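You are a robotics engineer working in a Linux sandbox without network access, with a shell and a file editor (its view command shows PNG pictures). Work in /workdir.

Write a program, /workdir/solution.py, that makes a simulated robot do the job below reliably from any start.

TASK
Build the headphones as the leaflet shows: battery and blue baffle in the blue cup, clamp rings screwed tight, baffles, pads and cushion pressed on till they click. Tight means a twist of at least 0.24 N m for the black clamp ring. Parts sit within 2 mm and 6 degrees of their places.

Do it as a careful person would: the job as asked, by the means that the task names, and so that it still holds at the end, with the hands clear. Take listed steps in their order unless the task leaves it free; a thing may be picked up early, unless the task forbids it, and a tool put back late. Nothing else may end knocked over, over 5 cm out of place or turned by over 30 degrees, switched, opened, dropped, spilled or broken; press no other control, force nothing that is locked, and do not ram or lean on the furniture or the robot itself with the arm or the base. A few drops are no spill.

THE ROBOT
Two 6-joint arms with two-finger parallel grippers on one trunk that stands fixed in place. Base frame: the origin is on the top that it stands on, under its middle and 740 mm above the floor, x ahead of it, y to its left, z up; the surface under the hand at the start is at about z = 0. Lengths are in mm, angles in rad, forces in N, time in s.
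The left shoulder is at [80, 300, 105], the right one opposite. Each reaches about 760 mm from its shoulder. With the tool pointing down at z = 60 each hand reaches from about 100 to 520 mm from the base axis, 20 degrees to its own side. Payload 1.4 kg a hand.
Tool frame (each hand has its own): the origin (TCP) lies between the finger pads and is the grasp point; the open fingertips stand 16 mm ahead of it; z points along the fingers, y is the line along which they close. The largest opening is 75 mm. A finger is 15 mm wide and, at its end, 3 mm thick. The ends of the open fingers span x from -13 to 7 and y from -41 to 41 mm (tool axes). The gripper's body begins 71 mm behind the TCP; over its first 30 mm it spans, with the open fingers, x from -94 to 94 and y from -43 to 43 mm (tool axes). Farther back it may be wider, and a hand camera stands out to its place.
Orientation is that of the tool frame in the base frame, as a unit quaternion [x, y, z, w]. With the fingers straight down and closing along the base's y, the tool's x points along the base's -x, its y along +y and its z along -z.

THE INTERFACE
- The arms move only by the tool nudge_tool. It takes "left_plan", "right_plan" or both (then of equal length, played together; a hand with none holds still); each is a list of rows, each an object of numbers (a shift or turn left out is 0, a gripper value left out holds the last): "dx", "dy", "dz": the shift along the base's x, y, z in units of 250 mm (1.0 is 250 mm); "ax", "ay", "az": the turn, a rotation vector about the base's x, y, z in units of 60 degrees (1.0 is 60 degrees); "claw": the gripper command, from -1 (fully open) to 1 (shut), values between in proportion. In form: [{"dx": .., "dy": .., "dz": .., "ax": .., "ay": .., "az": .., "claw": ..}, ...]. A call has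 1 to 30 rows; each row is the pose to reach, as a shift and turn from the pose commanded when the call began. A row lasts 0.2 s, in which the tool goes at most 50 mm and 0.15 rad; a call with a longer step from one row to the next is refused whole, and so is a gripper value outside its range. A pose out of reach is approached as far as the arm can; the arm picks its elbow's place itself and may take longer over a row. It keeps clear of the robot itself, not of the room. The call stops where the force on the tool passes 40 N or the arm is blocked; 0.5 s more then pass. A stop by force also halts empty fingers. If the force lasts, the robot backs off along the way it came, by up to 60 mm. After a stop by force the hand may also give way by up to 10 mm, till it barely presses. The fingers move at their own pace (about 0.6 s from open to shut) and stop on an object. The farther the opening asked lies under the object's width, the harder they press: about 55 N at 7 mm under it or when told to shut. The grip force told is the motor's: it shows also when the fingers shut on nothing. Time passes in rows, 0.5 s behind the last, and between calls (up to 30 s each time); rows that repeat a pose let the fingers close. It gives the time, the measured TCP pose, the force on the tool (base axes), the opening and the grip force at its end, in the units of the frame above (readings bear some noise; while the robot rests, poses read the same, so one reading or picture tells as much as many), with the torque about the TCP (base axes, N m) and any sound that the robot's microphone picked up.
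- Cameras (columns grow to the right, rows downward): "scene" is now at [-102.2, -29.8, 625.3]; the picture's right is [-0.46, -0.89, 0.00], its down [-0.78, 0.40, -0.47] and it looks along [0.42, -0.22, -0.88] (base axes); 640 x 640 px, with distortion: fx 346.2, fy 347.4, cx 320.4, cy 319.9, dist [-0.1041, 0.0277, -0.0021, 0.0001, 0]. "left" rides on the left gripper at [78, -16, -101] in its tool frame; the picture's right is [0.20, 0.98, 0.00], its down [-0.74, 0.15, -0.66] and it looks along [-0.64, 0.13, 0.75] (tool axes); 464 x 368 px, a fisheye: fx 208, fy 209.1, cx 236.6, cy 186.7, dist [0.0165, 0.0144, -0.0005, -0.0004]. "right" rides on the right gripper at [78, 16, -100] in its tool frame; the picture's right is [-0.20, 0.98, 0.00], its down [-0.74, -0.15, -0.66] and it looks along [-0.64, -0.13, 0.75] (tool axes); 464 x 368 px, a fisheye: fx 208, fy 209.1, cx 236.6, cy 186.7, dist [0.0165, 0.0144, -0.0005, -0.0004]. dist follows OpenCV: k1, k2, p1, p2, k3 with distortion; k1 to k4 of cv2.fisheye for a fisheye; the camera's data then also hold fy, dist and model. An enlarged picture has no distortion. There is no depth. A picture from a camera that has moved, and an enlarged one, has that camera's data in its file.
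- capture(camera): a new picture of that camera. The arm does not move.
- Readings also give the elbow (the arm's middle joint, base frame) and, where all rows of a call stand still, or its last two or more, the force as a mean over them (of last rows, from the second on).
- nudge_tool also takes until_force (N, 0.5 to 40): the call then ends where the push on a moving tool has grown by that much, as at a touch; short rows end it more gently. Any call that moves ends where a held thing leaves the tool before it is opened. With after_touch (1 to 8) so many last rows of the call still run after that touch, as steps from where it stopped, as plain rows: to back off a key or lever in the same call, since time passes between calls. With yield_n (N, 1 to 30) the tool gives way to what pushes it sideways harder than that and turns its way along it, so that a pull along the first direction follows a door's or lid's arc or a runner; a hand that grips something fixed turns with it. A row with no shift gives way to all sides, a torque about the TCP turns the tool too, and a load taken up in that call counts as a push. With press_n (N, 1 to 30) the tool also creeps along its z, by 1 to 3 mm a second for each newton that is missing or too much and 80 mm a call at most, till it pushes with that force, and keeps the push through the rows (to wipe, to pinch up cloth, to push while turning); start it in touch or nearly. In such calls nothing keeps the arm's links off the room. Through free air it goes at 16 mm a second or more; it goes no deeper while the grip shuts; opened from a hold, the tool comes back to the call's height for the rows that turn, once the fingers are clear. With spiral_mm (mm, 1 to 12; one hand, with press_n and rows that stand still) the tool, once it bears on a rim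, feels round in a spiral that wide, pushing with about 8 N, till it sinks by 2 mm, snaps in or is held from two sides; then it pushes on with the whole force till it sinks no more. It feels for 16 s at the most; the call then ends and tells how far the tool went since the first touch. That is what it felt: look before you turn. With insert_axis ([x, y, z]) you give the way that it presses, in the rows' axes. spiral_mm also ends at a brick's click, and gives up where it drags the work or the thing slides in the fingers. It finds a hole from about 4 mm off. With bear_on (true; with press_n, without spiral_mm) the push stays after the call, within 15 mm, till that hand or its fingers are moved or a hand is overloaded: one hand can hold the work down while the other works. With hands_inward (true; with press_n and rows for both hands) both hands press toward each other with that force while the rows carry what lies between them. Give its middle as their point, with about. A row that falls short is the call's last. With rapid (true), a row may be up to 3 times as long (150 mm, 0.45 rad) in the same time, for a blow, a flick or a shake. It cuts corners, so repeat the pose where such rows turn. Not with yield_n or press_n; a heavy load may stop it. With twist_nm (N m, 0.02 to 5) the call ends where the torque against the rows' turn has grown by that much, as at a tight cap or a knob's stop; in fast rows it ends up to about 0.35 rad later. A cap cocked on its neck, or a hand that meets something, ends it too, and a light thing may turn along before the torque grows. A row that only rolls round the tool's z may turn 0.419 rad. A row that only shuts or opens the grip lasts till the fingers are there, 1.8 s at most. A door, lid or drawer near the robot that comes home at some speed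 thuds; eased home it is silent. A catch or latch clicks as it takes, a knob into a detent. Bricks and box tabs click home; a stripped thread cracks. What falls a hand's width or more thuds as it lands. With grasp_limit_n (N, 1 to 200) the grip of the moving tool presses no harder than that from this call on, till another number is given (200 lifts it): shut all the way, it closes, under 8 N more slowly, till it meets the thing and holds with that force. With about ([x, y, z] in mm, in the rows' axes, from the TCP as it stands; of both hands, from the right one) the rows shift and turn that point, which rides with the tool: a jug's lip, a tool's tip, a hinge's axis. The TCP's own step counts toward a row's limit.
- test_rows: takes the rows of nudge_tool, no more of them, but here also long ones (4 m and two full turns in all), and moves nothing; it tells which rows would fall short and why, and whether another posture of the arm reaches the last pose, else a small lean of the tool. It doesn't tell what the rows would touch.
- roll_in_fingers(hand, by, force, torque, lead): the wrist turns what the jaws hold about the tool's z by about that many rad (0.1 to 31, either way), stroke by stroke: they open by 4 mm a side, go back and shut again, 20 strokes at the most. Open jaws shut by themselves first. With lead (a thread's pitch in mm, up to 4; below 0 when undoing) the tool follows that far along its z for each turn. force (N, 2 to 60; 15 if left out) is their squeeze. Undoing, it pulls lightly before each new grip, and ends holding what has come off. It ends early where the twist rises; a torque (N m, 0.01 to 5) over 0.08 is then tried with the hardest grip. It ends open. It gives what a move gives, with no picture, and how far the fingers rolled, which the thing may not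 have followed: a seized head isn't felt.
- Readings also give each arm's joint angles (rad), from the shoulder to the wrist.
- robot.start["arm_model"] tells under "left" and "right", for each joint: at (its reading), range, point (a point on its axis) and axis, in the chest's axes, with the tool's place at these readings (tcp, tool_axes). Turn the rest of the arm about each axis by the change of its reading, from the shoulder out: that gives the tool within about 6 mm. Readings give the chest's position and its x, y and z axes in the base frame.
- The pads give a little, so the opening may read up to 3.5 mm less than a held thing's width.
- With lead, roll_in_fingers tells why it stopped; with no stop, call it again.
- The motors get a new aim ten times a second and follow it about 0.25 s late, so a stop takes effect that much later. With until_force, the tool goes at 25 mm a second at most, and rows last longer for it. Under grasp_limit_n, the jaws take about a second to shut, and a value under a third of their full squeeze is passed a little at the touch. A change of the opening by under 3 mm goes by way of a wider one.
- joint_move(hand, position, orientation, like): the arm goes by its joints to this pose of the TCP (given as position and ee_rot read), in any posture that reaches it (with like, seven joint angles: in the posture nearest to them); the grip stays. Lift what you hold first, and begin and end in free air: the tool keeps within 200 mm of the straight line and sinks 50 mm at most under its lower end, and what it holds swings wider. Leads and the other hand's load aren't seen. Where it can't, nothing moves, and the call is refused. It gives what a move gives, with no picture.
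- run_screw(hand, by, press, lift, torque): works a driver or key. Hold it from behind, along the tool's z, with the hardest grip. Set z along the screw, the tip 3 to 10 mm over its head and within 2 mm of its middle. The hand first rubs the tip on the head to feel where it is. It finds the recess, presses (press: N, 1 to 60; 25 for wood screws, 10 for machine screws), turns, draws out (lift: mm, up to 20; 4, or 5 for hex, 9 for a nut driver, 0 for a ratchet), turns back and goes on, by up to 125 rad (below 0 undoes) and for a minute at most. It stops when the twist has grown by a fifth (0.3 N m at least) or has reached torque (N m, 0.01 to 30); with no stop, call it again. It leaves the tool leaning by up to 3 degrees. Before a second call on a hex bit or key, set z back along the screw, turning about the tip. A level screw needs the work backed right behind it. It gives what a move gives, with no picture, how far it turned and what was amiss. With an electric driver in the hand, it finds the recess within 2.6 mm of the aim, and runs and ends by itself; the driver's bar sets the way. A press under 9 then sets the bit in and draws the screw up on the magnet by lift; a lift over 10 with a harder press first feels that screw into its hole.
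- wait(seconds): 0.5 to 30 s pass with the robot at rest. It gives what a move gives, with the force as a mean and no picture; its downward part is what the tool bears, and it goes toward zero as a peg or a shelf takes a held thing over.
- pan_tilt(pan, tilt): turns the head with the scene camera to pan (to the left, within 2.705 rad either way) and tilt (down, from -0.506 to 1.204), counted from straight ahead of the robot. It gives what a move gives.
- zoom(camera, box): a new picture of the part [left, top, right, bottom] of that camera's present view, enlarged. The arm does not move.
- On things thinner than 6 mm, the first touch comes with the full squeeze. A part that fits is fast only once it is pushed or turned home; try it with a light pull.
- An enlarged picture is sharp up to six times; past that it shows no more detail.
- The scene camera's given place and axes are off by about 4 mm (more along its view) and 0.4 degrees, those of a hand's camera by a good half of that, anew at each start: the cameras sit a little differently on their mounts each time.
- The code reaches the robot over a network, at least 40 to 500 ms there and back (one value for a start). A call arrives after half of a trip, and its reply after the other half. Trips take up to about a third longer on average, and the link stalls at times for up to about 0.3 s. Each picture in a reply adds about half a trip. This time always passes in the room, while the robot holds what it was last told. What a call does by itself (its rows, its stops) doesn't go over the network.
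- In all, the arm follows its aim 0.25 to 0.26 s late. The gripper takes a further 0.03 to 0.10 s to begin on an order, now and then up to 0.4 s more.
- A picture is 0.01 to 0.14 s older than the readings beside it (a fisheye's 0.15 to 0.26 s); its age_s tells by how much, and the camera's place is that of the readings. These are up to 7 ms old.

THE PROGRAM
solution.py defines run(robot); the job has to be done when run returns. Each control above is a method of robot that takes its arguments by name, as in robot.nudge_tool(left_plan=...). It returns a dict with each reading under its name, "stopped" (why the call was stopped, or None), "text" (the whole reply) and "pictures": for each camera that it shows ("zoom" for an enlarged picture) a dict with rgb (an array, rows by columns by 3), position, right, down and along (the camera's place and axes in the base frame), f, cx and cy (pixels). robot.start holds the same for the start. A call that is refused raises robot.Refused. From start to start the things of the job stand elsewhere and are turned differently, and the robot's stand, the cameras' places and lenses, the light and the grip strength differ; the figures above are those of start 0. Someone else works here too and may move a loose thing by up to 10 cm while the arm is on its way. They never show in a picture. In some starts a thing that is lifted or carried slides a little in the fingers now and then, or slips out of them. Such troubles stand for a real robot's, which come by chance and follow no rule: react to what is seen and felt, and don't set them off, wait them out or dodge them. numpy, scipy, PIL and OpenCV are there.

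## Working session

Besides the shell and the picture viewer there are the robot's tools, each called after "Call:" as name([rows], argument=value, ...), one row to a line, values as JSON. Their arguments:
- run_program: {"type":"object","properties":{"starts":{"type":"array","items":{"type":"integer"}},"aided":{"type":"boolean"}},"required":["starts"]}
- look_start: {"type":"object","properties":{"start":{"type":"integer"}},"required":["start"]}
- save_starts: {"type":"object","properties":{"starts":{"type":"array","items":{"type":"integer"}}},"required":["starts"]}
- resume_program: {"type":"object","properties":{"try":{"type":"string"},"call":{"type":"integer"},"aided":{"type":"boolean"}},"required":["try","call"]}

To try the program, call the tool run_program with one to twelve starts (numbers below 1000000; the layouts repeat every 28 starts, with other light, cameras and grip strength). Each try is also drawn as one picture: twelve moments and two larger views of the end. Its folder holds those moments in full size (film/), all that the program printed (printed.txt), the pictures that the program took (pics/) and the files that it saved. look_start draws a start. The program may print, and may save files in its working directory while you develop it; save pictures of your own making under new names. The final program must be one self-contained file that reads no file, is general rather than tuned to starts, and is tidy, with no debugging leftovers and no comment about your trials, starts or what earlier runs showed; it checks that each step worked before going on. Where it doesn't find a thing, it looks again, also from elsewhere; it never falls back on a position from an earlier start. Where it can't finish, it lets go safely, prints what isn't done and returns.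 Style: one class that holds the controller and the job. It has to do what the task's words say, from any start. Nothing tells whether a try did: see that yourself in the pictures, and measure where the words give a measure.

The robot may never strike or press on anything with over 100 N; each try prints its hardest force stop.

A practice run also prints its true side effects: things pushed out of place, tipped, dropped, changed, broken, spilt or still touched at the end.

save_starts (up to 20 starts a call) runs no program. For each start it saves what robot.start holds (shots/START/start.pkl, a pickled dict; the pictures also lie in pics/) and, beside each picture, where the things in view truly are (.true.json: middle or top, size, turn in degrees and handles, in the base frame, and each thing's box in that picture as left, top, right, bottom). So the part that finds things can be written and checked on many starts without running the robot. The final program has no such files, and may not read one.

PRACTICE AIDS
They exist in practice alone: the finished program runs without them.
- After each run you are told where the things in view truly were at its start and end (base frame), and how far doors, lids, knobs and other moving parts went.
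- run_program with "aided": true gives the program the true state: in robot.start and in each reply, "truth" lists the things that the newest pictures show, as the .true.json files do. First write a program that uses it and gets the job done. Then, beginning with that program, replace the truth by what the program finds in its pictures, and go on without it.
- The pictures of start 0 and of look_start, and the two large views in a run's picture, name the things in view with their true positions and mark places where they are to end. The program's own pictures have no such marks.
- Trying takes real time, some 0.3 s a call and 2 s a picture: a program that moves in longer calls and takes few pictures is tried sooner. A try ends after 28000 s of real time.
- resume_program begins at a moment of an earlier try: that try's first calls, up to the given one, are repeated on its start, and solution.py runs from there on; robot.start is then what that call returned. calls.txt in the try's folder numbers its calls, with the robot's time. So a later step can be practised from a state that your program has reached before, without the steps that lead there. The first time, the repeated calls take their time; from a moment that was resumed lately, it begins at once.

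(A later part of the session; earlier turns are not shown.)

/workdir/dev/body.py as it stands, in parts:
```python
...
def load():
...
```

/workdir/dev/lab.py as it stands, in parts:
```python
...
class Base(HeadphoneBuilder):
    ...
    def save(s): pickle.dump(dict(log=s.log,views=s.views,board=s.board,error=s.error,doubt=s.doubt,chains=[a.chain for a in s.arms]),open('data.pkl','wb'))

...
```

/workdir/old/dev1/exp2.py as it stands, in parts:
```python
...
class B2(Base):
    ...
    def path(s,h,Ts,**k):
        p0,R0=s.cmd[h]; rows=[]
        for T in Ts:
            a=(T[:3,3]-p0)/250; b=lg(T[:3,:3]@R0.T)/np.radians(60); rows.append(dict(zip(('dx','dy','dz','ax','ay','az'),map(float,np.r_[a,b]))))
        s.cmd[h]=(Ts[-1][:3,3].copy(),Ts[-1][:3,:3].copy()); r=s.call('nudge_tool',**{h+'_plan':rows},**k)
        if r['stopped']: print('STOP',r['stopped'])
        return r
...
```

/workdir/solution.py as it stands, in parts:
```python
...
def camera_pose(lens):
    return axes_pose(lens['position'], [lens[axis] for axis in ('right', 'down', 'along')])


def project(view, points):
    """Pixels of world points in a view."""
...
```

View /tmp/a.png

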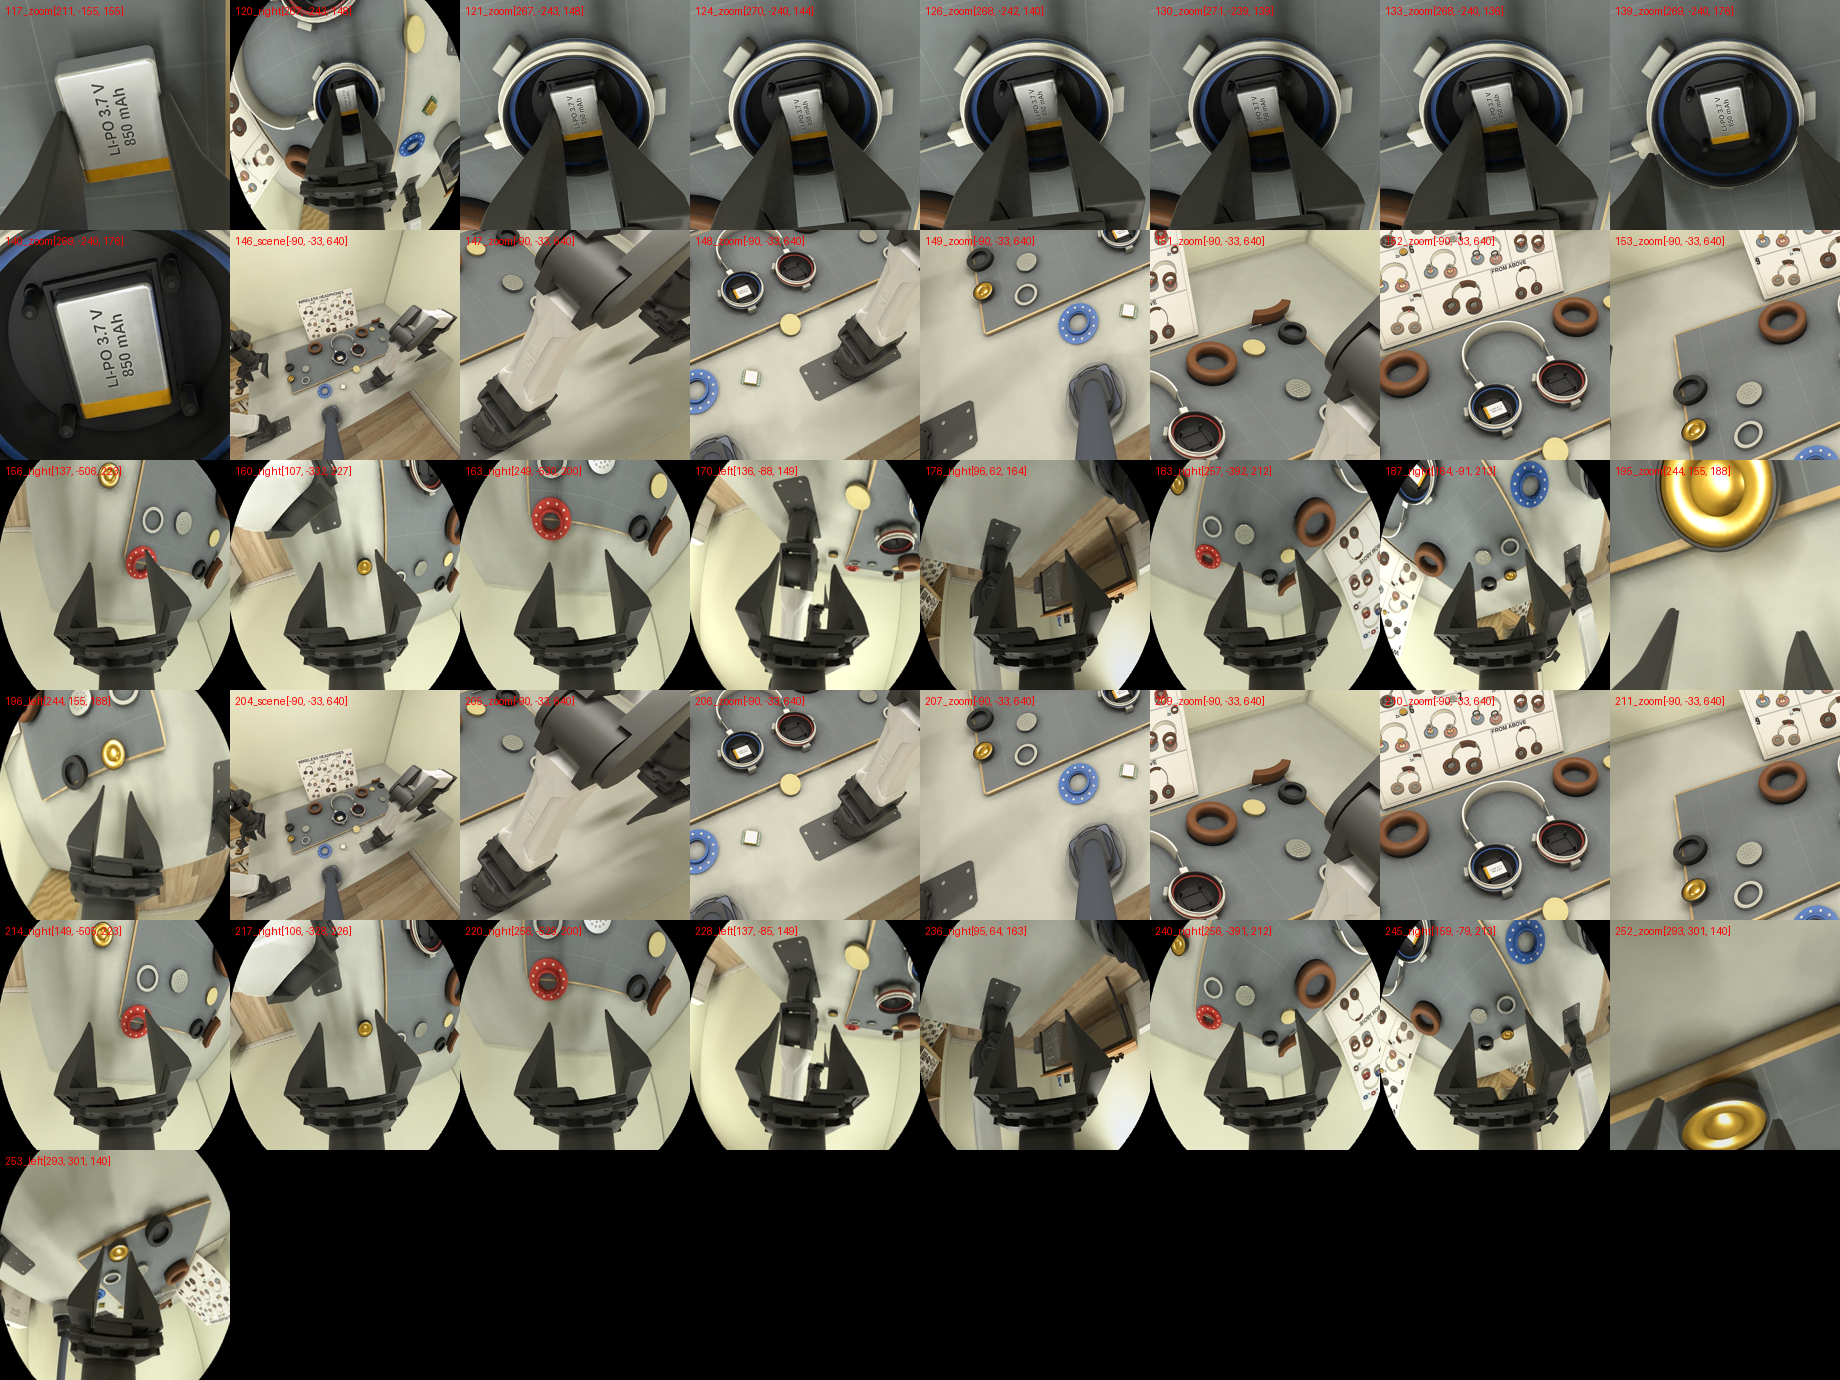

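```bash
cd /workdir; cat src/30_vision.py | sed -n '/def likely_spots/,$p'; cat dev/tmod.py; cat dev/tsv.py
```

```text
def likely_spots(view, kind, points, board=None):
    """Points, the best first, whose colour against that round them is a part's; with how much it is, up to 1."""
    if not len(points):
        return
    angles = np.arange(12) * pi / 6
    inner, outer = (points[:, None] + radius * np.c_[np.cos(angles), np.sin(angles), 0 * angles]
                    for radius in (kind.girth, kind.radius * 1.1 + 6))
    expected = kind.colour if board is None else kind.colour - TABLE * ~on_board(board, outer)[..., None]
    step = np.log(sample(view.rgb, project(view, inner)) + 12) - np.log(sample(view.rgb, project(view, outer)) + 12)
    miss, whole = (norm(v - .8 * v.mean(-1, keepdims=True), axis=-1) for v in (step - expected, expected))
    likeness = np.sort(1 - miss / (whole + .03), axis=1)[:, 3:].mean(1)
    while likeness.max() > .45:
        near = norm(points - points[likeness.argmax()], axis=1) < kind.radius * 1.5
        yield points[near & (likeness > .8 * likeness.max())].mean(0), likeness.max()
        likeness[near] = 0


"""for survey views: likeness of each true part, and crops"""
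import sys; sys.path.insert(0,'/workdir/dev')
from offl import *
name=sys.argv[1]; ims=[]
for run in sys.argv[2:]:
    D=loadrun(run); b,_=from_ck(run,0) if glob.glob(D.dir+'/ck/*.pkl') else (None,None)
    board=D.board
    tr={}
    for m in D.views:
        for t in m['truth'] or []:
            if kind_of(t)==name: tr[tuple(t['centre'])]=t
    fr=[t for m in D.views for t in m['truth'] or [] if 'frame' in t['name']][0]
    off=board[:3,3]-np.r_[fr['centre'][:2],12]
    for m in D.views:
        if m['fn'] not in('survey',): continue
        v=getv(D,m)
        for c,t in tr.items():
            p=np.array(c)+off*[1,1,0]; u=project(v,p)
            if not in_frame(v,u,20): continue
            K=KINDS[name]; P=grid(p-14,p+14); P[:,2]=12*on_board(board,P)+.8*K.height
            angles=np.arange(12)*pi/6
            inner,outer=(P[:,None]+r*np.c_[np.cos(angles),np.sin(angles),0*angles] for r in(K.girth,K.radius*1.1+6))
            ex=K.colour-TABLE*~on_board(board,outer)[...,None]
            step=np.log(sample(v.rgb,project(v,inner))+12)-np.log(sample(v.rgb,project(v,outer))+12)
            miss,whole=(norm(x-.8*x.mean(-1,keepdims=True),axis=-1) for x in(step-ex,ex))
            L=np.sort(1-miss/(whole+.03),axis=1)[:,3:].mean(1); k=L.argmax()
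            print(run,m['i'],m['cam'],c,'L %.2f'%L[k],'step',np.median(step[k],0),'exp',np.median(ex[k],0),'rgb',np.median(sample(v.rgb,project(v,inner[k:k+1]))[0],0).round(),np.median(sample(v.rgb,project(v,outer[k:k+1]))[0],0).round())
            im=cv2.getRectSubPix(v.raw,(80,80),tuple(map(float,u))); im=cv2.resize(im,None,fx=2,fy=2,interpolation=cv2.INTER_CUBIC); cv2.putText(im,'%d %d %.2f'%(D.n,m['i'],L[k]),(2,12),0,.45,(255,0,0)); ims.append(im)
ims+=[ims[0]*0]*(-len(ims)%8)
cv2.imwrite('/tmp/a.png',np.vstack([np.hstack(ims[i:i+8]) for i in range(0,len(ims),8)])[...,::-1])
"""replays the first survey's views offline"""
import sys; sys.path.insert(0,'/workdir/dev')
from offl import *
wrap=lambda a:(a+pi)%(2*pi)-pi
class Off(HeadphoneBuilder):
    def note(s,name,T,merit): s.cands.append((name,T,merit)); super().note(name,T,merit)
for run in sys.argv[1:]:
    D=loadrun(run); st=pickle.load(open(f'/workdir/shots/{D.n%28}/start.pkl','rb')); b=Off(Record(start=st)); b.cands=[]; b.board=D.board; b.leaflet=D.board@LEAFLET_AT; t0=time.time()
    ms=[m for m in D.views if m['fn']=='survey' and m['tag']=='' and m['point'] is not None or m['fn']=='survey' and m['tag']=='' and m['cam']!='scene']
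    TT={(t['name'],tuple(t['centre'])):t for m in ms for t in m['truth'] if kind_of(t)}
    fr=[t for m in D.views for t in m['truth'] or [] if 'frame' in t['name']][0]; off=D.board[:3,3]-np.r_[fr['centre'][:2],12]
    P=b.table_points((-70,b.board[1,3]-500),(660,b.board[1,3]+500))
    for m in ms:
        for a,q in zip(b.arms,m['qs']): a.q=q
        v=getv(D,m); b.search(v,P if m['cam']=='scene' else P[norm(P-carry(m['tool'],np.array([0,0,120.])),axis=1)<220])
    out=[]
    for t in TT.values():
        c=np.array(t['centre'])+off; p=[p for p in b.loose if p.name==kind_of(t) and norm(middle(p)-c)<15]
        if p:
            p=p[0]; p.ok=1; e=norm(middle(p)-c); dt=np.degrees(tilt(p.pose))-t['tilt']; dy=0 if p.kind.symmetry==24 or t['tilt']>5 else np.degrees(wrap(p.kind.symmetry*twist(inv(true_pose(t))@p.pose)[5])/p.kind.symmetry)
            if e>9 or abs(dt)>12 or abs(dy)>8 or p.merit<1.35 or p.name=='module': out.append('%s m%.2f e%.0f dt%.0f/%d dy%.0f'%(p.name,p.merit,e,dt,t['tilt'],dy))
        else: out.append('MISS %s %s t%d'%(kind_of(t),t['centre'],t['tilt']))
    out+=['FALSE %s %s m%.2f'%(p.name,middle(p).round(),p.merit) for p in b.loose if not hasattr(p,'ok')]
    fc=[(nm,round(float(m),2)) for nm,X,m in b.cands if not any(kind_of(t)==nm and norm(np.array(t['centre'])+off-carry(X,KINDS[nm].middle))<15 for t in TT.values())]
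    print(run,'%.0fs'%(time.time()-t0),len(b.loose),'; '.join(out),'| fc',fc,flush=True)
```

```bash
cd /workdir; cat > /tmp/t2.py <<'E'
import json,glob,os
from solution import *
from PIL import Image, ImageDraw
fs=[f for f in sorted(glob.glob('/workdir/runs/046_start186/pics/*.png')) if 140<int(os.path.basename(f)[:3])<480 and ('left' in f or 'right' in f)]
print([os.path.basename(f)[:-4] for f in fs])
tiles=[]
for f in fs:
    d=json.load(open(f[:-3]+'json')); d={k:(np.array(v) if isinstance(v,list) else v) for k,v in d.items()}
    d['rgb']=np.array(Image.open(f).convert('RGB'))
    v=Record(lens=d,pose=camera_pose(d))
    p=project(v,np.array([116.,-111,5]))
    print(os.path.basename(f),d['position'].round(),d['along'].round(2),p.round())
    if -30<p[0]<494 and -30<p[1]<398:
        im=Image.fromarray(d['rgb']); D=ImageDraw.Draw(im); D.ellipse([p[0]-25,p[1]-25,p[0]+25,p[1]+25],outline=(255,0,0)); D.text((5,5),os.path.basename(f),fill=(255,0,0)); tiles.append(im)
out=Image.new('RGB',(464*4,368*3))
for k,im in enumerate(tiles[:12]): out.paste(im,((k%4)*464,(k//4)*368))
out.save('/tmp/a.png')
E
PYTHONPATH=$PYTHONPATH:dev:. python3 /tmp/t2.py
```

```text
['156_right', '160_right', '163_right', '170_left', '178_right', '183_right', '187_right', '196_left', '214_right', '217_right', '220_right', '228_left', '236_right', '240_right', '245_right', '253_left', '271_right', '274_right', '277_right', '285_left', '292_right', '297_right', '301_right', '309_left', '327_right', '330_right', '333_right', '340_left', '348_right', '352_right', '356_right', '365_left', '381_right', '384_right', '387_right', '395_left', '402_right', '406_right', '410_right', '426_right', '441_right', '458_right']
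156_right.png [ 137. -506.  223.] [ 0.16 -0.67 -0.72] [ 297. -245.]
160_right.png [ 107. -332.  227.] [-0.09 -0.68 -0.73] [ 197. -164.]
163_right.png [ 249. -530.  200.] [ 0.23 -0.81 -0.53] [ 176. -329.]
170_left.png [136. -88. 149.] [-0.23 -0.97 -0.11] [263. -94.]
178_right.png [ 96.  62. 164.] [-0.59  0.75 -0.3 ] [ 409. -262.]
183_right.png [ 257. -392.  212.] [ 0.52 -0.66 -0.54] [ 284. -290.]
187_right.png [164. -91. 213.] [ 0.42  0.74 -0.53] [258. -79.]
196_left.png [244. 155. 188.] [ 0.28  0.36 -0.89] [ 320. -139.]
214_right.png [ 149. -505.  223.] [ 0.17 -0.67 -0.72] [ 284. -247.]
217_right.png [ 106. -328.  226.] [-0.09 -0.68 -0.73] [ 198. -162.]
220_right.png [ 256. -529.  200.] [ 0.23 -0.81 -0.54] [ 165. -328.]
228_left.png [137. -85. 149.] [-0.23 -0.97 -0.1 ] [261. -91.]
236_right.png [ 95.  64. 163.] [-0.59  0.75 -0.3 ] [ 410. -264.]
240_right.png [ 256. -391.  212.] [ 0.52 -0.66 -0.54] [ 285. -289.]
245_right.png [159. -79. 213.] [ 0.42  0.74 -0.54] [246. -87.]
253_left.png [293. 301. 140.] [-0.14 -0.84 -0.52] [200. 246.]
271_right.png [ 137. -506.  224.] [ 0.16 -0.67 -0.72] [ 296. -244.]
274_right.png [ 107. -331.  226.] [-0.09 -0.68 -0.73] [ 196. -164.]
277_right.png [ 250. -533.  200.] [ 0.24 -0.81 -0.54] [ 176. -329.]
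285_left.png [136. -84. 149.] [-0.23 -0.97 -0.11] [262. -88.]
292_right.png [ 97.  64. 165.] [-0.58  0.75 -0.31] [ 409. -260.]
297_right.png [ 257. -392.  213.] [ 0.52 -0.66 -0.54] [ 283. -289.]
301_right.png [163. -86. 214.] [ 0.42  0.74 -0.53] [256. -82.]
309_left.png [286. 302. 138.] [-0.06 -0.86 -0.5 ] [178. 240.]
327_right.png [ 141. -516.  222.] [ 0.17 -0.67 -0.72] [ 294. -250.]
330_right.png [ 114. -343.  225.] [-0.09 -0.68 -0.73] [ 187. -170.]
333_right.png [ 251. -541.  202.] [ 0.23 -0.81 -0.54] [ 174. -330.]
340_left.png [139. -80. 149.] [-0.22 -0.97 -0.1 ] [257. -83.]
348_right.png [ 95.  62. 163.] [-0.59  0.75 -0.3 ] [ 407. -264.]
352_right.png [ 255. -391.  212.] [ 0.52 -0.66 -0.54] [ 288. -289.]
356_right.png [162. -74. 212.] [ 0.42  0.74 -0.53] [247. -94.]
365_left.png [208. 186. 173.] [ 0.58  0.17 -0.8 ] [ 198. -151.]
381_right.png [ 145. -502.  224.] [ 0.17 -0.67 -0.72] [ 287. -245.]
384_right.png [ 111. -336.  226.] [-0.09 -0.68 -0.73] [ 190. -167.]
387_right.png [ 253. -534.  202.] [ 0.23 -0.81 -0.54] [ 173. -328.]
395_left.png [137. -88. 149.] [-0.23 -0.97 -0.1 ] [262. -96.]
402_right.png [ 94.  61. 164.] [-0.58  0.75 -0.31] [ 402. -263.]
406_right.png [ 256. -390.  212.] [ 0.52 -0.66 -0.54] [ 284. -288.]
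410_right.png [ 132. -172.  236.] [ 0.55  0.41 -0.73] [287.  49.]
426_right.png [ 299. -225.  153.] [-0.11 -0.65 -0.75] [-4.  6.]
441_right.png [ 465. -450.  170.] [-0.24 -0.6  -0.76] [-88.  34.]
458_right.png [ 203. -291.  156.] [ 0.68 -0.09 -0.72] [437. -68.]
```

View /tmp/a.png

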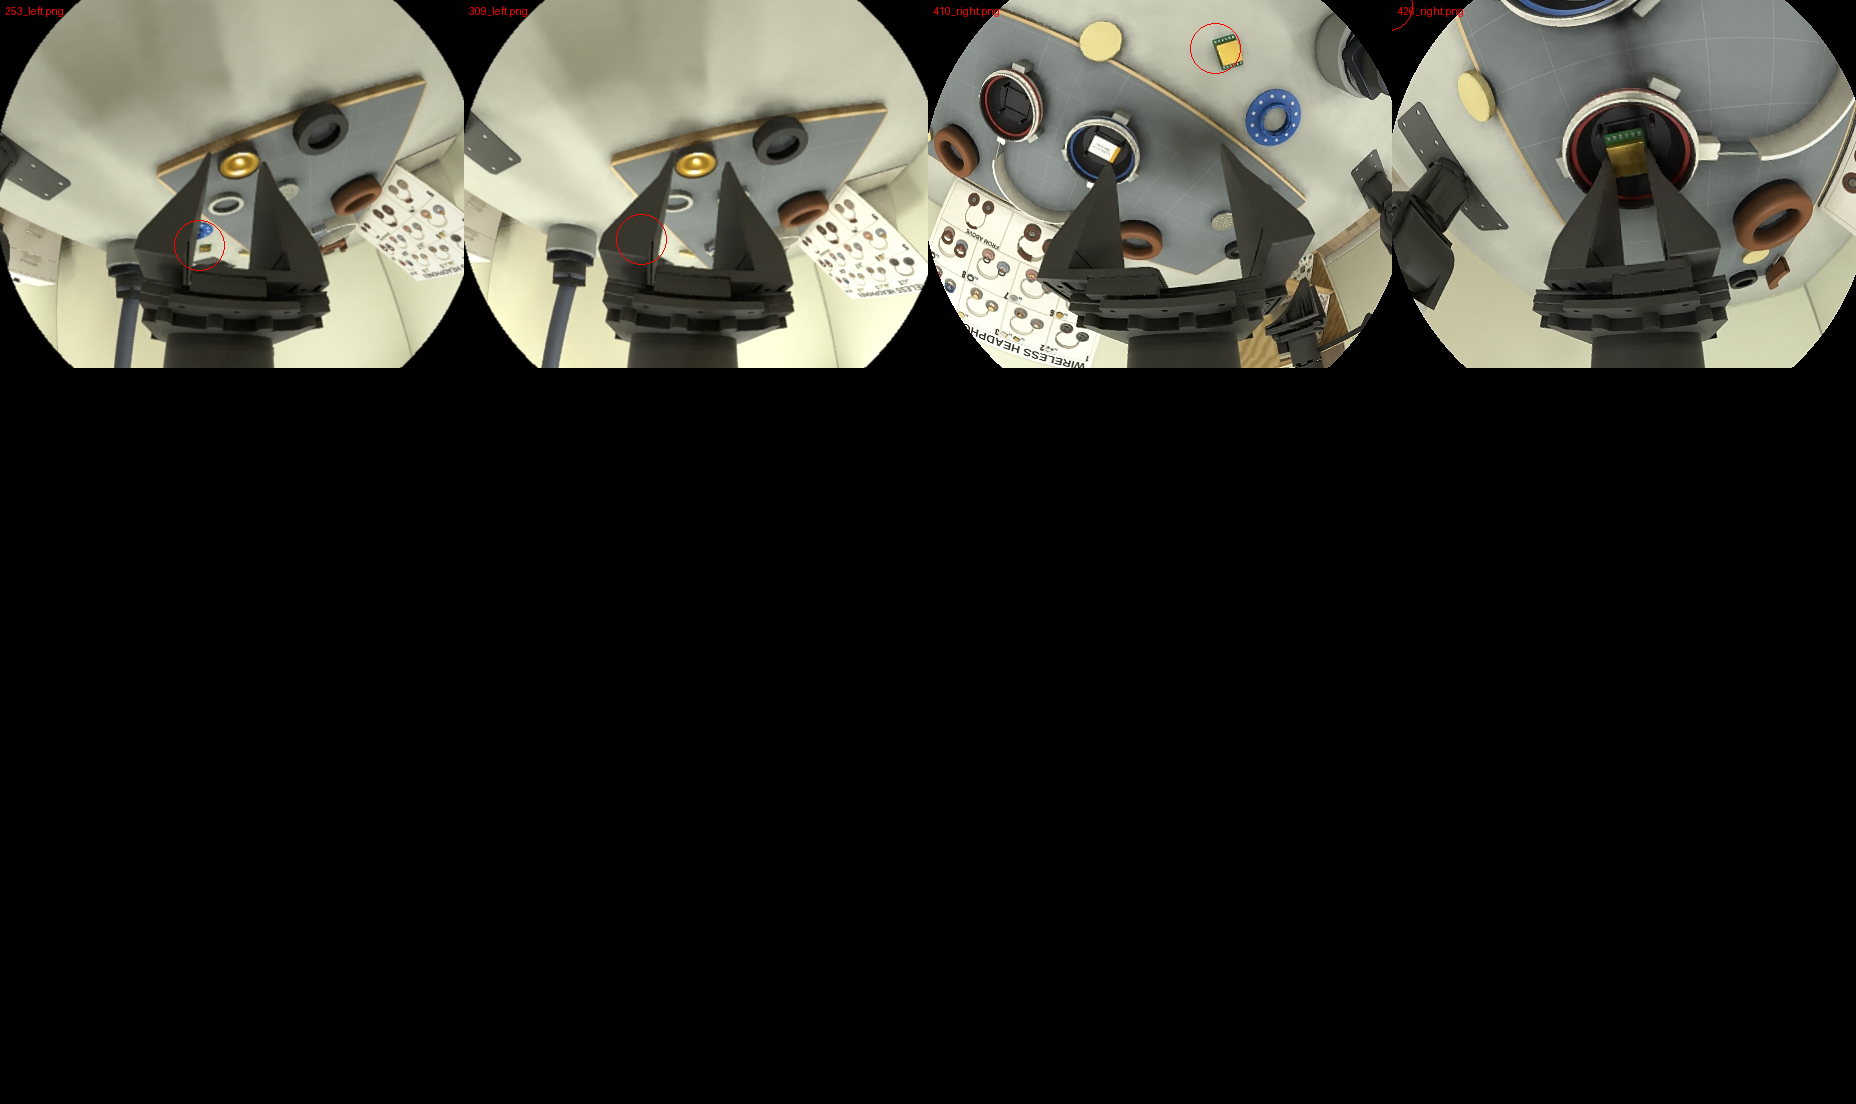

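```bash
cd /workdir; grep -hE "survey |see FAILED" runs/045_*/log.txt runs/043_*/log.txt | cut -c1-220; cat dev/offl.py; cat dev/fk; cat dev/fake.py
```

```text
[64 134] survey 9 views; missing {} []
[155 297]  see FAILED felt [356.35 123.55  16.7 ] [([275.0, 114.0, 16.0], 0)]
[60 65] survey 7 views; missing {} []
[67 106] survey 9 views; missing {} []
[565 998]  see FAILED pad [423.13  52.8   27.45] [([424.0, 108.0, 27.0], 0)]
[59 95] survey 7 views; missing {} [('module', 1.24)]
[92 170]  see FAILED module [396.1  475.67  15.09] []
[131 258] survey 12 views; missing {} []
[60 72] survey 7 views; missing {} []
[59 117] survey 7 views; missing {} [('felt', 1.34)]
[173 365]  see FAILED felt [119.66 166.15   4.14] [([47.0, 176.0, 4.0], 0)]
[58 84] survey 7 views; missing {} []
[76 177] survey 11 views; missing {'blue baffle': 1} [('module', 1.38)]
[218 416] survey 7 views; missing {} []
[61 128] survey 8 views; missing {} [('ring', 1.31)]
[58 69] survey 7 views; missing {} []
[73 141] survey 10 views; missing {'module': 1} []
[127 255] survey 10 views; missing {} [('module', 1.17)]
[135 282]  see FAILED module [160.12 467.37   4.76] []
[174 368] survey 13 views; missing {} []
[63 121] survey 8 views; missing {} []
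[293 499]  see FAILED blue baffle [285.7  268.29  17.05] [([233.0, 223.0, 18.0], 0)]
[67 152] survey 10 views; missing {'module': 1} []
[130 281] survey 11 views; missing {} []
[55 129] survey 8 views; missing {} []
[53 79] survey 7 views; missing {} [('blue baffle', 1.36)]
[54 76] survey 7 views; missing {} []
[115 207]  see FAILED felt [149.36 -76.51   4.05] [([127.0, 6.0, 4.0], 0)]
[74 156] survey 12 views; missing {'module': 1} []
[131 245] survey 11 views; missing {} [('module', 1.16)]
[139 259]  see FAILED module [ 133.82 -524.47    4.75] []
[184 355] survey 14 views; missing {} []
[54 78] survey 7 views; missing {} []
[53 74] survey 7 views; missing {} []
[52 76] survey 7 views; missing {} [('felt', 1.23)]
[75 160] survey 12 views; missing {'module': 1} []
[135 284] survey 12 views; missing {} []
[664 1344]  see FAILED cushion [ 564.78 -131.69   17.41] [([569.0, -123.0, 16.0], 0)]
[677 1362] survey 7 views; missing {} []
[684 1399]  see FAILED cushion [ 570.7  -127.11   15.57] [([569.0, -123.0, 16.0], 0)]
[697 1416] survey 7 views; missing {} []
[704 1453]  see FAILED cushion [ 570.95 -126.96   15.57] [([569.0, -123.0, 16.0], 0)]
[717 1472] survey 7 views; missing {} []
[55 121] survey 8 views; missing {} []
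[51 76] survey 7 views; missing {} [('red baffle', 1.39)]
import sys; sys.path.insert(0,'/workdir/dev')
from lab import *
def from_ck(run,k=-1):
    fs=sorted(glob.glob('/workdir/runs/%s/ck/*.pkl'%run),key=lambda f:float(os.path.basename(f)[:-4])); st=pickle.load(open(fs[k],'rb'))
    b=HeadphoneBuilder.__new__(HeadphoneBuilder); st.pop('scene'); b.__dict__.update(st); D=loadrun(run)
    if 'leaflet' not in st: b.leaflet=b.board@LEAFLET_AT
    for p in b.loose: p.kind=KINDS[p.name]
    return b,D
#!/bin/bash
# fk seed layouts...
cd /workdir/dev; export OMP_NUM_THREADS=1 OPENBLAS_NUM_THREADS=1; s=$1; shift
echo "$@" | tr ' ' '\n' | xargs -P 2 -n 1 python3 fake.py $s 2>&1 | sort -n | cut -c1-${W:-420}
"""kinematic dry run of the whole job with perfect perception"""
from lab import *
import core
LAY=pickle.load(open('/workdir/dev/layouts.pkl','rb'))
HS=np.array([[-1,37,-4,21],[1,-39,-1,17],[-37,45,-43,24],[-38,-56,-30,9],[4,61,-53,13],[-3,-55,-53,21],[83,21,-97,7],[85,19,-135,27],[67,17,-114,27],[-31,-13,-97,52],[10,0,-70,10],[-85,0,-70,12],[-82,60,-67,18],[-75,-53,-68,26.]])
def box(P,lo,hi):
    g=np.maximum(np.array(lo)-P,P-np.array(hi)); return norm(np.maximum(g,0),axis=-1)+np.minimum(g.max(-1),0)
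def body_gap(arm,Q):
    T=forward(arm.chain,Q); L=link_poses(arm.chain,Q)[1]; B=np.r_[arm.chain.base,0]
    H=HS[:,:3]*[1,-arm.side,1]; H[:6,1]-=np.sign(H[:6,1])*(75-arm.opening)/2*np.array([1,1,.5,.5,.5,.5]); P=carry(T,H); U=unit(L[:,2]-L[:,1])[:,None]; V=P-L[:,1][:,None]; s=np.clip(dot(V,U),0,260)
    P1=carry(np.array([yaw(-q[0]) for q in Q]),P-B)
    return (np.min([box(P-B,(-25.9,-98.8,-99),(25.9,98.8,59.2)),box(P1,(-36,-23.5,-99),(34.3,23.5,141)),norm(V-s[...,None]*U,axis=-1)-37.8],0)-HS[:,3]).min(1)
core.locate=lambda view,kind,g,*a:Record(pose=g[0],score=1.); core.favour=lambda view,kind,found,*a:found
class Fake(HeadphoneBuilder):
    def __init__(s,n,seed=0):
        st=pickle.load(open('/workdir/shots/%d/start.pkl'%n,'rb')); super().__init__(Record(start=st,Refused=KeyError)); F,P,miss=LAY[n]; s.n=n; s.rng=np.random.default_rng(seed*100+n)
        s.board=pose((*F,12)); s.leaflet=s.board@LEAFLET_AT; s.make_homes(); s.notes=[]; s.nrows=0; s.worst=99; s.asks=0; s.step=''
        if seed: s.error[:30]=s.rng.multivariate_normal(np.zeros(30),s.doubt[:30,:30])*.9; s.make_homes()
        for a in s.arms: a.aim=forward(a.chain,a.q); a.adrift=False
        for k,t in P:
            K=KINDS[k]; c=np.array(t['centre']); Tt=true_pose(t)
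            G=[Tt] if t['tilt']<3 else s.guesses(K,c*[1,1,0])
            if t['tilt']>=3: G=[min(G,key=lambda T:abs(np.degrees(tilt(T))-t['tilt'])+3*abs(twist(inv(Tt)@levelled(K,T))[5]))]
            if k=='cushion' and (os.environ.get('LEAN') or n==16): G=[pose(c)@yaw(np.radians(t['yaw'])+pi/2)@pose(turn=(0,float(os.environ.get('LEAN',-pi/2)),0))@pose(-K.middle)]
            s.loose.append(Record(name=k,kind=K,pose=s.rest(K,G[0]),merit=2,sure=False))
        for k in miss:
            p=Record(name=k,kind=KINDS[k],pose=pose((*F,12)),merit=2,sure=False); s.loose.append(p); s.shove(p,500)
        only=os.environ.get('ONLY')
        if only: s.steps=[x for x in s.steps if x[0] in only.split(',')]; last=max(i for i,x in enumerate(STEPS) if x in s.steps); first=min(i for i,x in enumerate(STEPS) if x in s.steps); s.loose=[p for p in s.loose if p.name in dict(STEPS[first:])]
        for p in s.loose:
            if seed and s.rng.random()<.3: s.shove(p,100)
    def shove(s,p,r):
        for _ in range(500):
            d=s.rng.uniform(-r,r,2); c=middle(p)[:2]+d; l=c-s.board[:2,3]
            if norm(d)>r or c[0]<80 or not(-352<l[0]<238 and abs(l[1])<425) or (l[0]>165-p.kind.radius and abs(l[1])<230+p.kind.radius): continue
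            T=s.rest(p.kind,pose((*d,0))@p.pose) if tilt(p.pose)>1.2 else s.guesses(p.kind,np.r_[c,0])[-1 if p.kind.symmetry==ROUND else 0]
            X=s.posts(p); room=(norm(X[:,:2]-c,axis=1)-X[:,3]).min()
            if room>p.kind.radius+8 and min(box(np.r_[c-a.chain.base,0],(-36,-100,-9),(36,100,9)) for a in s.arms)>p.kind.radius+15 and norm(c)>90: p.pose=T; return
    def call(s,c,**k): return dict(stopped=None)
    def objection(s,arm,path):
        s.asks+=1; Q=np.vstack([np.linspace(a,b,4)[1:] for a,b in zip([arm.q,*path[:-1]],path)]); g=body_gap(arm,Q); o=s.arms[arm.side>0]
        g=np.minimum(g,[nearest(s.body(arm,q),s.body(o,o.q))-55 for q in Q])
        return '' if g.min()>0 else 'no clear posture' if g[-1]<0 else 'fall short'
    def command(s,arm,Q,**k):
        Q=np.array(Q); s.nrows+=len(Q); lim=np.minimum(Q-arm.chain.limits[:,0],arm.chain.limits[:,1]-Q).min(); g=body_gap(arm,Q).min(); lw=np.min(s.leeway(arm,Q,arm.opening))
        jump=abs(np.diff(np.vstack([arm.q,Q]),axis=0)).max()
        if lim<-.01 or g<-4 or lw<0 or jump>.35: s.notes.append('%s: %s lim %.2f body %.0f lee %.0f jump %.2f'%(s.step,'/'.join([f.name for f in traceback.extract_stack()][-5:-2]),lim,g,lw,jump))
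        arm.q=Q[-1]; arm.aim=forward(arm.chain,arm.q); return 'twist_nm' in k
    def follow(s,arm,path,push=0,**k): s.clicked=s.clicked or push>7; return s.command(arm,path,**k)
    def anchor(s,arm): arm.adrift=False
    def jaws(s,arm,o,force=200): arm.opening=o if o else 53 if force==25 else s.width-1
    def grasp(s,part,o,seen): s.width=o.width; super().grasp(part,o,seen)
    def look(s,*a): return Record(blockers=[],pose=None)
    def find_fingers(s,a): return True
    def fix(s,*a): return True
    def see(s,arm,part): part.sure=True; return part.pose
    def check_hold(s,arm,v): pass
    def let_go(s,arm):
        p=arm.part; super().let_go(arm); l=nearest_lean(p.kind,p.pose)[0]
        if p.name=='cushion' and not s.place_at(middle(p)): y=p.pose[:3,1]; p.pose=s.rest(p.kind,pose(middle(p))@yaw(np.arctan2(-y[0],y[1]))@pose(turn=(0,l,0))@pose(-p.kind.middle))
        return p
    def calibrate(s,arm):
        if not os.environ.get('ONLY'): super().calibrate(arm)
    def examine(s,*a): return True
    def survey(s,w):
        for a in s.arms: s.park(a)
    def wiggle(s,arm,T,top,bottom): s.command(arm,s.trace(arm,[pose((0,0,z))@T for z in np.linspace(top,max(bottom,0),4)]))
    def approach(s,part,goal):
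        o,seen,stop=r=super().approach(part,goal); p=pitch_of(o.hold)
        if os.environ.get('ONLY') or abs(o.skew[1,2])>.1 or o.cost>14 or abs(p)>.5 and stop is None or part.name=='cushion' and o.cost>14: s.notes.append('%s %s c%.0f p%.1f t%.0f%s'%(s.step,o.arm.name[0],o.cost,p,np.degrees(tilt(part.pose)),('' if stop is None else ' STOP')+(' CANT' if abs(o.skew[1,2])>.1 else '')))
        return r
    def attempt(s,action,*a):
        s.step=' '.join(a)
        def act(*a):
            try: return action(*a)
            except Setback as e:
                if sum('SETBACK' in x and x.startswith(s.step) for x in s.notes)>2: print(s.n,'FAIL',s.board[:2,3],s.notes[-1],[(middle(p).round(),round(np.degrees(tilt(p.pose)))) for p in s.loose if p.name in s.step],file=sys.stderr); os._exit(0)
                s.notes.append('%s SETBACK %s %s'%(s.step,e,[f.name for f in traceback.extract_tb(e.__traceback__)][2:-1])); raise
        return super().attempt(act,*a)
def pitch_of(H): return -np.arcsin(H[2,0])
if __name__=='__main__':
    import io,contextlib
    seed=int(sys.argv[1])
    for n in map(int,sys.argv[2:]):
        t=time.time(); b=Fake(n,seed)
        with contextlib.redirect_stdout(io.StringIO()): b.build()
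        N=list(dict.fromkeys(b.notes)); print(n,'OK' if not b.steps else 'FAIL',b.board[:2,3],'%.0fs rows %d asks %d |'%(time.time()-t,b.nrows,b.asks),' | '.join(N),flush=True)
```

```bash
cd /workdir; (PYTHONPATH=$PYTHONPATH:dev timeout 550 python3 dev/tsv.py $(ls runs | grep 045_ | head -6) > /tmp/o1 2>&1 & PYTHONPATH=$PYTHONPATH:dev timeout 550 python3 dev/tsv.py $(ls runs | grep 045_ | tail -6) > /tmp/o2 2>&1; wait); cat /tmp/o1 /tmp/o2 | cut -c1-420
```

```text
045_start168 24s 15 module m1.46 e7 dt0/0 dy-3 | fc [('cushion', 1.19)]
045_start170 33s 15 module m1.72 e4 dt1/0 dy-0 | fc [('battery', 1.17), ('battery', 1.16)]
045_start171 22s 15 module m1.54 e15 dt2/0 dy-2 | fc [('cushion', 1.24), ('battery', 1.2), ('ring', 1.19)]
045_start172 22s 15 MISS module [140.0, -44.0, 5.0] t0; FALSE module [396. 476.  15.] m1.24 | fc [('battery', 1.58), ('battery', 1.21), ('cushion', 1.17), ('module', 1.24), ('battery', 1.24), ('battery', 1.23)]
045_start174 19s 15 module m1.72 e3 dt7/22 dy0; cushion m1.50 e8 dt86/0 dy129 | fc [('battery', 1.32), ('cushion', 1.28), ('battery', 1.19)]
045_start175 23s 15 battery m1.57 e4 dt17/0 dy3; module m1.76 e4 dt1/0 dy-0; felt m1.34 e4 dt1/35 dy0; cushion m1.69 e3 dt83/0 dy133 | fc [('cushion', 1.24), ('battery', 1.22), ('module', 1.18), ('cushion', 1.29), ('battery', 1.17)]
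045_start176 33s 15 battery m1.69 e3 dt13/0 dy2; module m1.81 e2 dt1/0 dy0 | fc [('battery', 1.18), ('battery', 1.16)]
045_start178 57s 14 module m1.38 e2 dt1/0 dy-0; MISS blue baffle [101.0, 111.0, 6.0] t0 | fc [('grille', 1.17), ('battery', 1.3), ('driver', 1.47), ('cushion', 1.3), ('cushion', 1.28), ('battery', 1.23), ('battery', 1.24), ('module', 1.17), ('battery', 1.15), ('ring', 1.21)]
045_start179 53s 15 battery m1.48 e3 dt15/0 dy-1; module m1.71 e2 dt1/0 dy-1; ring m1.31 e3 dt0/0 dy0 | fc [('cushion', 1.4), ('grille', 1.22), ('cushion', 1.35), ('battery', 1.16), ('grille', 1.23)]
045_start180 32s 15 module m1.78 e3 dt1/0 dy-1 | fc [('cushion', 1.29)]
045_start181 22s 14 MISS module [140.0, 129.0, 5.0] t0; driver m1.83 e8 dt42/0 dy0 | fc [('grille', 1.2), ('battery', 1.18), ('battery', 1.29), ('grille', 1.23), ('cushion', 1.28), ('battery', 1.16), ('battery', 1.18), ('driver', 1.72), ('ring', 1.2)]
045_start182 15s 15 module m1.71 e1 dt-5/36 dy0 | fc [('battery', 1.22), ('cushion', 1.35)]
```

```bash
cd /workdir; cat > dev/pv.py <<'E'
"""pv RUN FROM TO [cols] [size]: montage of a plain run's pictures"""
import json,glob,os,sys
from PIL import Image, ImageDraw
run,a,b=sys.argv[1],int(sys.argv[2]),int(sys.argv[3]); cols=int(sys.argv[4]) if len(sys.argv)>4 else 6; W=int(sys.argv[5]) if len(sys.argv)>5 else 300
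num=lambda f:int(os.path.basename(f).split('_')[0])
fs=sorted((f for f in glob.glob(f'/workdir/runs/{run}/pics/*.png') if a<=num(f)<=b),key=num)
fs=[f for f in fs if json.load(open(f[:-3]+'json'))['position'][2]<500 or os.environ.get('ALL')]
out=Image.new('RGB',(W*cols,W*-(-len(fs)//cols)))
for k,f in enumerate(fs):
    im=Image.open(f).convert('RGB'); im.thumbnail((W,W)); d=json.load(open(f[:-3]+'json'))
    ImageDraw.Draw(im).text((5,5),os.path.basename(f)[:-4]+str([round(x) for x in d['position']]),fill=(255,0,0))
    out.paste(im,((k%cols)*W,(k//cols)*W))
out.save('/tmp/a.png'); print(len(fs))
E
ls runs/046_start189/pics/*.png | sed 's/.*\///' | sort -n | tail -50 | tr '\n' ' '; python3 dev/pv.py 046_start189 850 1100 6 300
```

```text
676_zoom.png 686_zoom.png 696_zoom.png 707_zoom.png 716_zoom.png 725_zoom.png 736_right.png 737_zoom.png 744_zoom.png 746_zoom.png 752_zoom.png 755_left.png 756_zoom.png 758_zoom.png 774_zoom.png 776_zoom.png 782_zoom.png 785_right.png 786_zoom.png 788_zoom.png 798_zoom.png 801_zoom.png 803_zoom.png 809_zoom.png 812_zoom.png 824_zoom.png 827_zoom.png 828_right.png 835_zoom.png 836_right.png 843_zoom.png 844_right.png 852_zoom.png 856_zoom.png 858_zoom.png 862_zoom.png 865_zoom.png 877_zoom.png 881_zoom.png 883_zoom.png 888_zoom.png 892_zoom.png 903_zoom.png 907_zoom.png 909_zoom.png 914_zoom.png 917_right.png 918_zoom.png 920_right.png 921_zoom.png 18
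```

View /tmp/a.png

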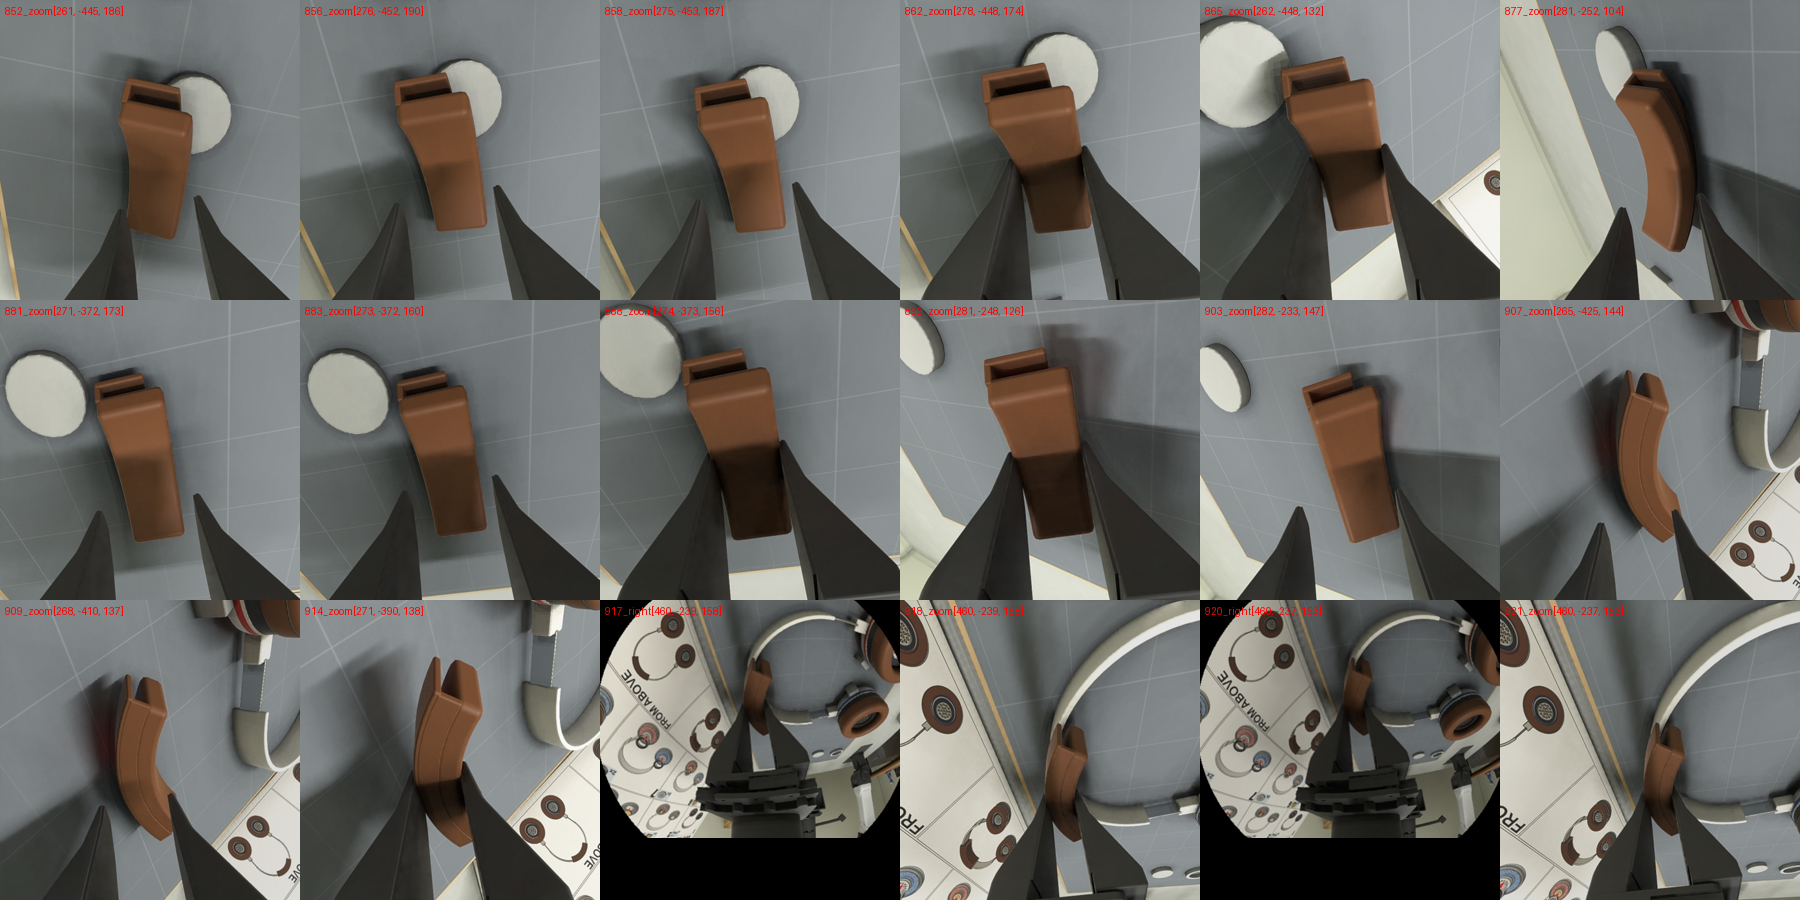

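```bash
cd /workdir; python3 dev/pv.py 046_start189 820 852 4 440; cp /tmp/a.png /tmp/b.png; ls runs/046_start184/pics/*.png | sed 's/.*\///' | sort -n | tail -45 | tr '\n' ' '; python3 dev/pv.py 046_start184 740 1100 7 260; python3 -c "
import json
d=json.load(open('/workdir/shots/16/pics/000_scene.true.json'))
for t in (d if isinstance(d,list) else d.get('things',d)): print(t['name'],t['centre'],t['tilt'],t['yaw'])" | tail -3
```

```text
8
600_zoom.png 602_zoom.png 607_zoom.png 610_left.png 611_zoom.png 613_zoom.png 625_zoom.png 627_zoom.png 632_zoom.png 635_left.png 636_zoom.png 638_zoom.png 652_zoom.png 654_zoom.png 665_zoom.png 669_zoom.png 671_zoom.png 677_zoom.png 687_zoom.png 690_zoom.png 691_right.png 697_zoom.png 701_zoom.png 704_zoom.png 708_zoom.png 716_zoom.png 721_zoom.png 723_zoom.png 729_zoom.png 732_zoom.png 748_zoom.png 755_zoom.png 757_zoom.png 762_zoom.png 766_zoom.png 778_zoom.png 784_zoom.png 786_zoom.png 792_zoom.png 795_left.png 796_zoom.png 798_left.png 799_zoom.png 810_left.png 811_zoom.png 15
headband cushion [539.0, -225.0, 15.0] 90 93.0
headphone frame [358.0, 165.0, 28.0] 0 -90.0
grey work board [350.0, 165.0, 16.0] 0 -90.0
```

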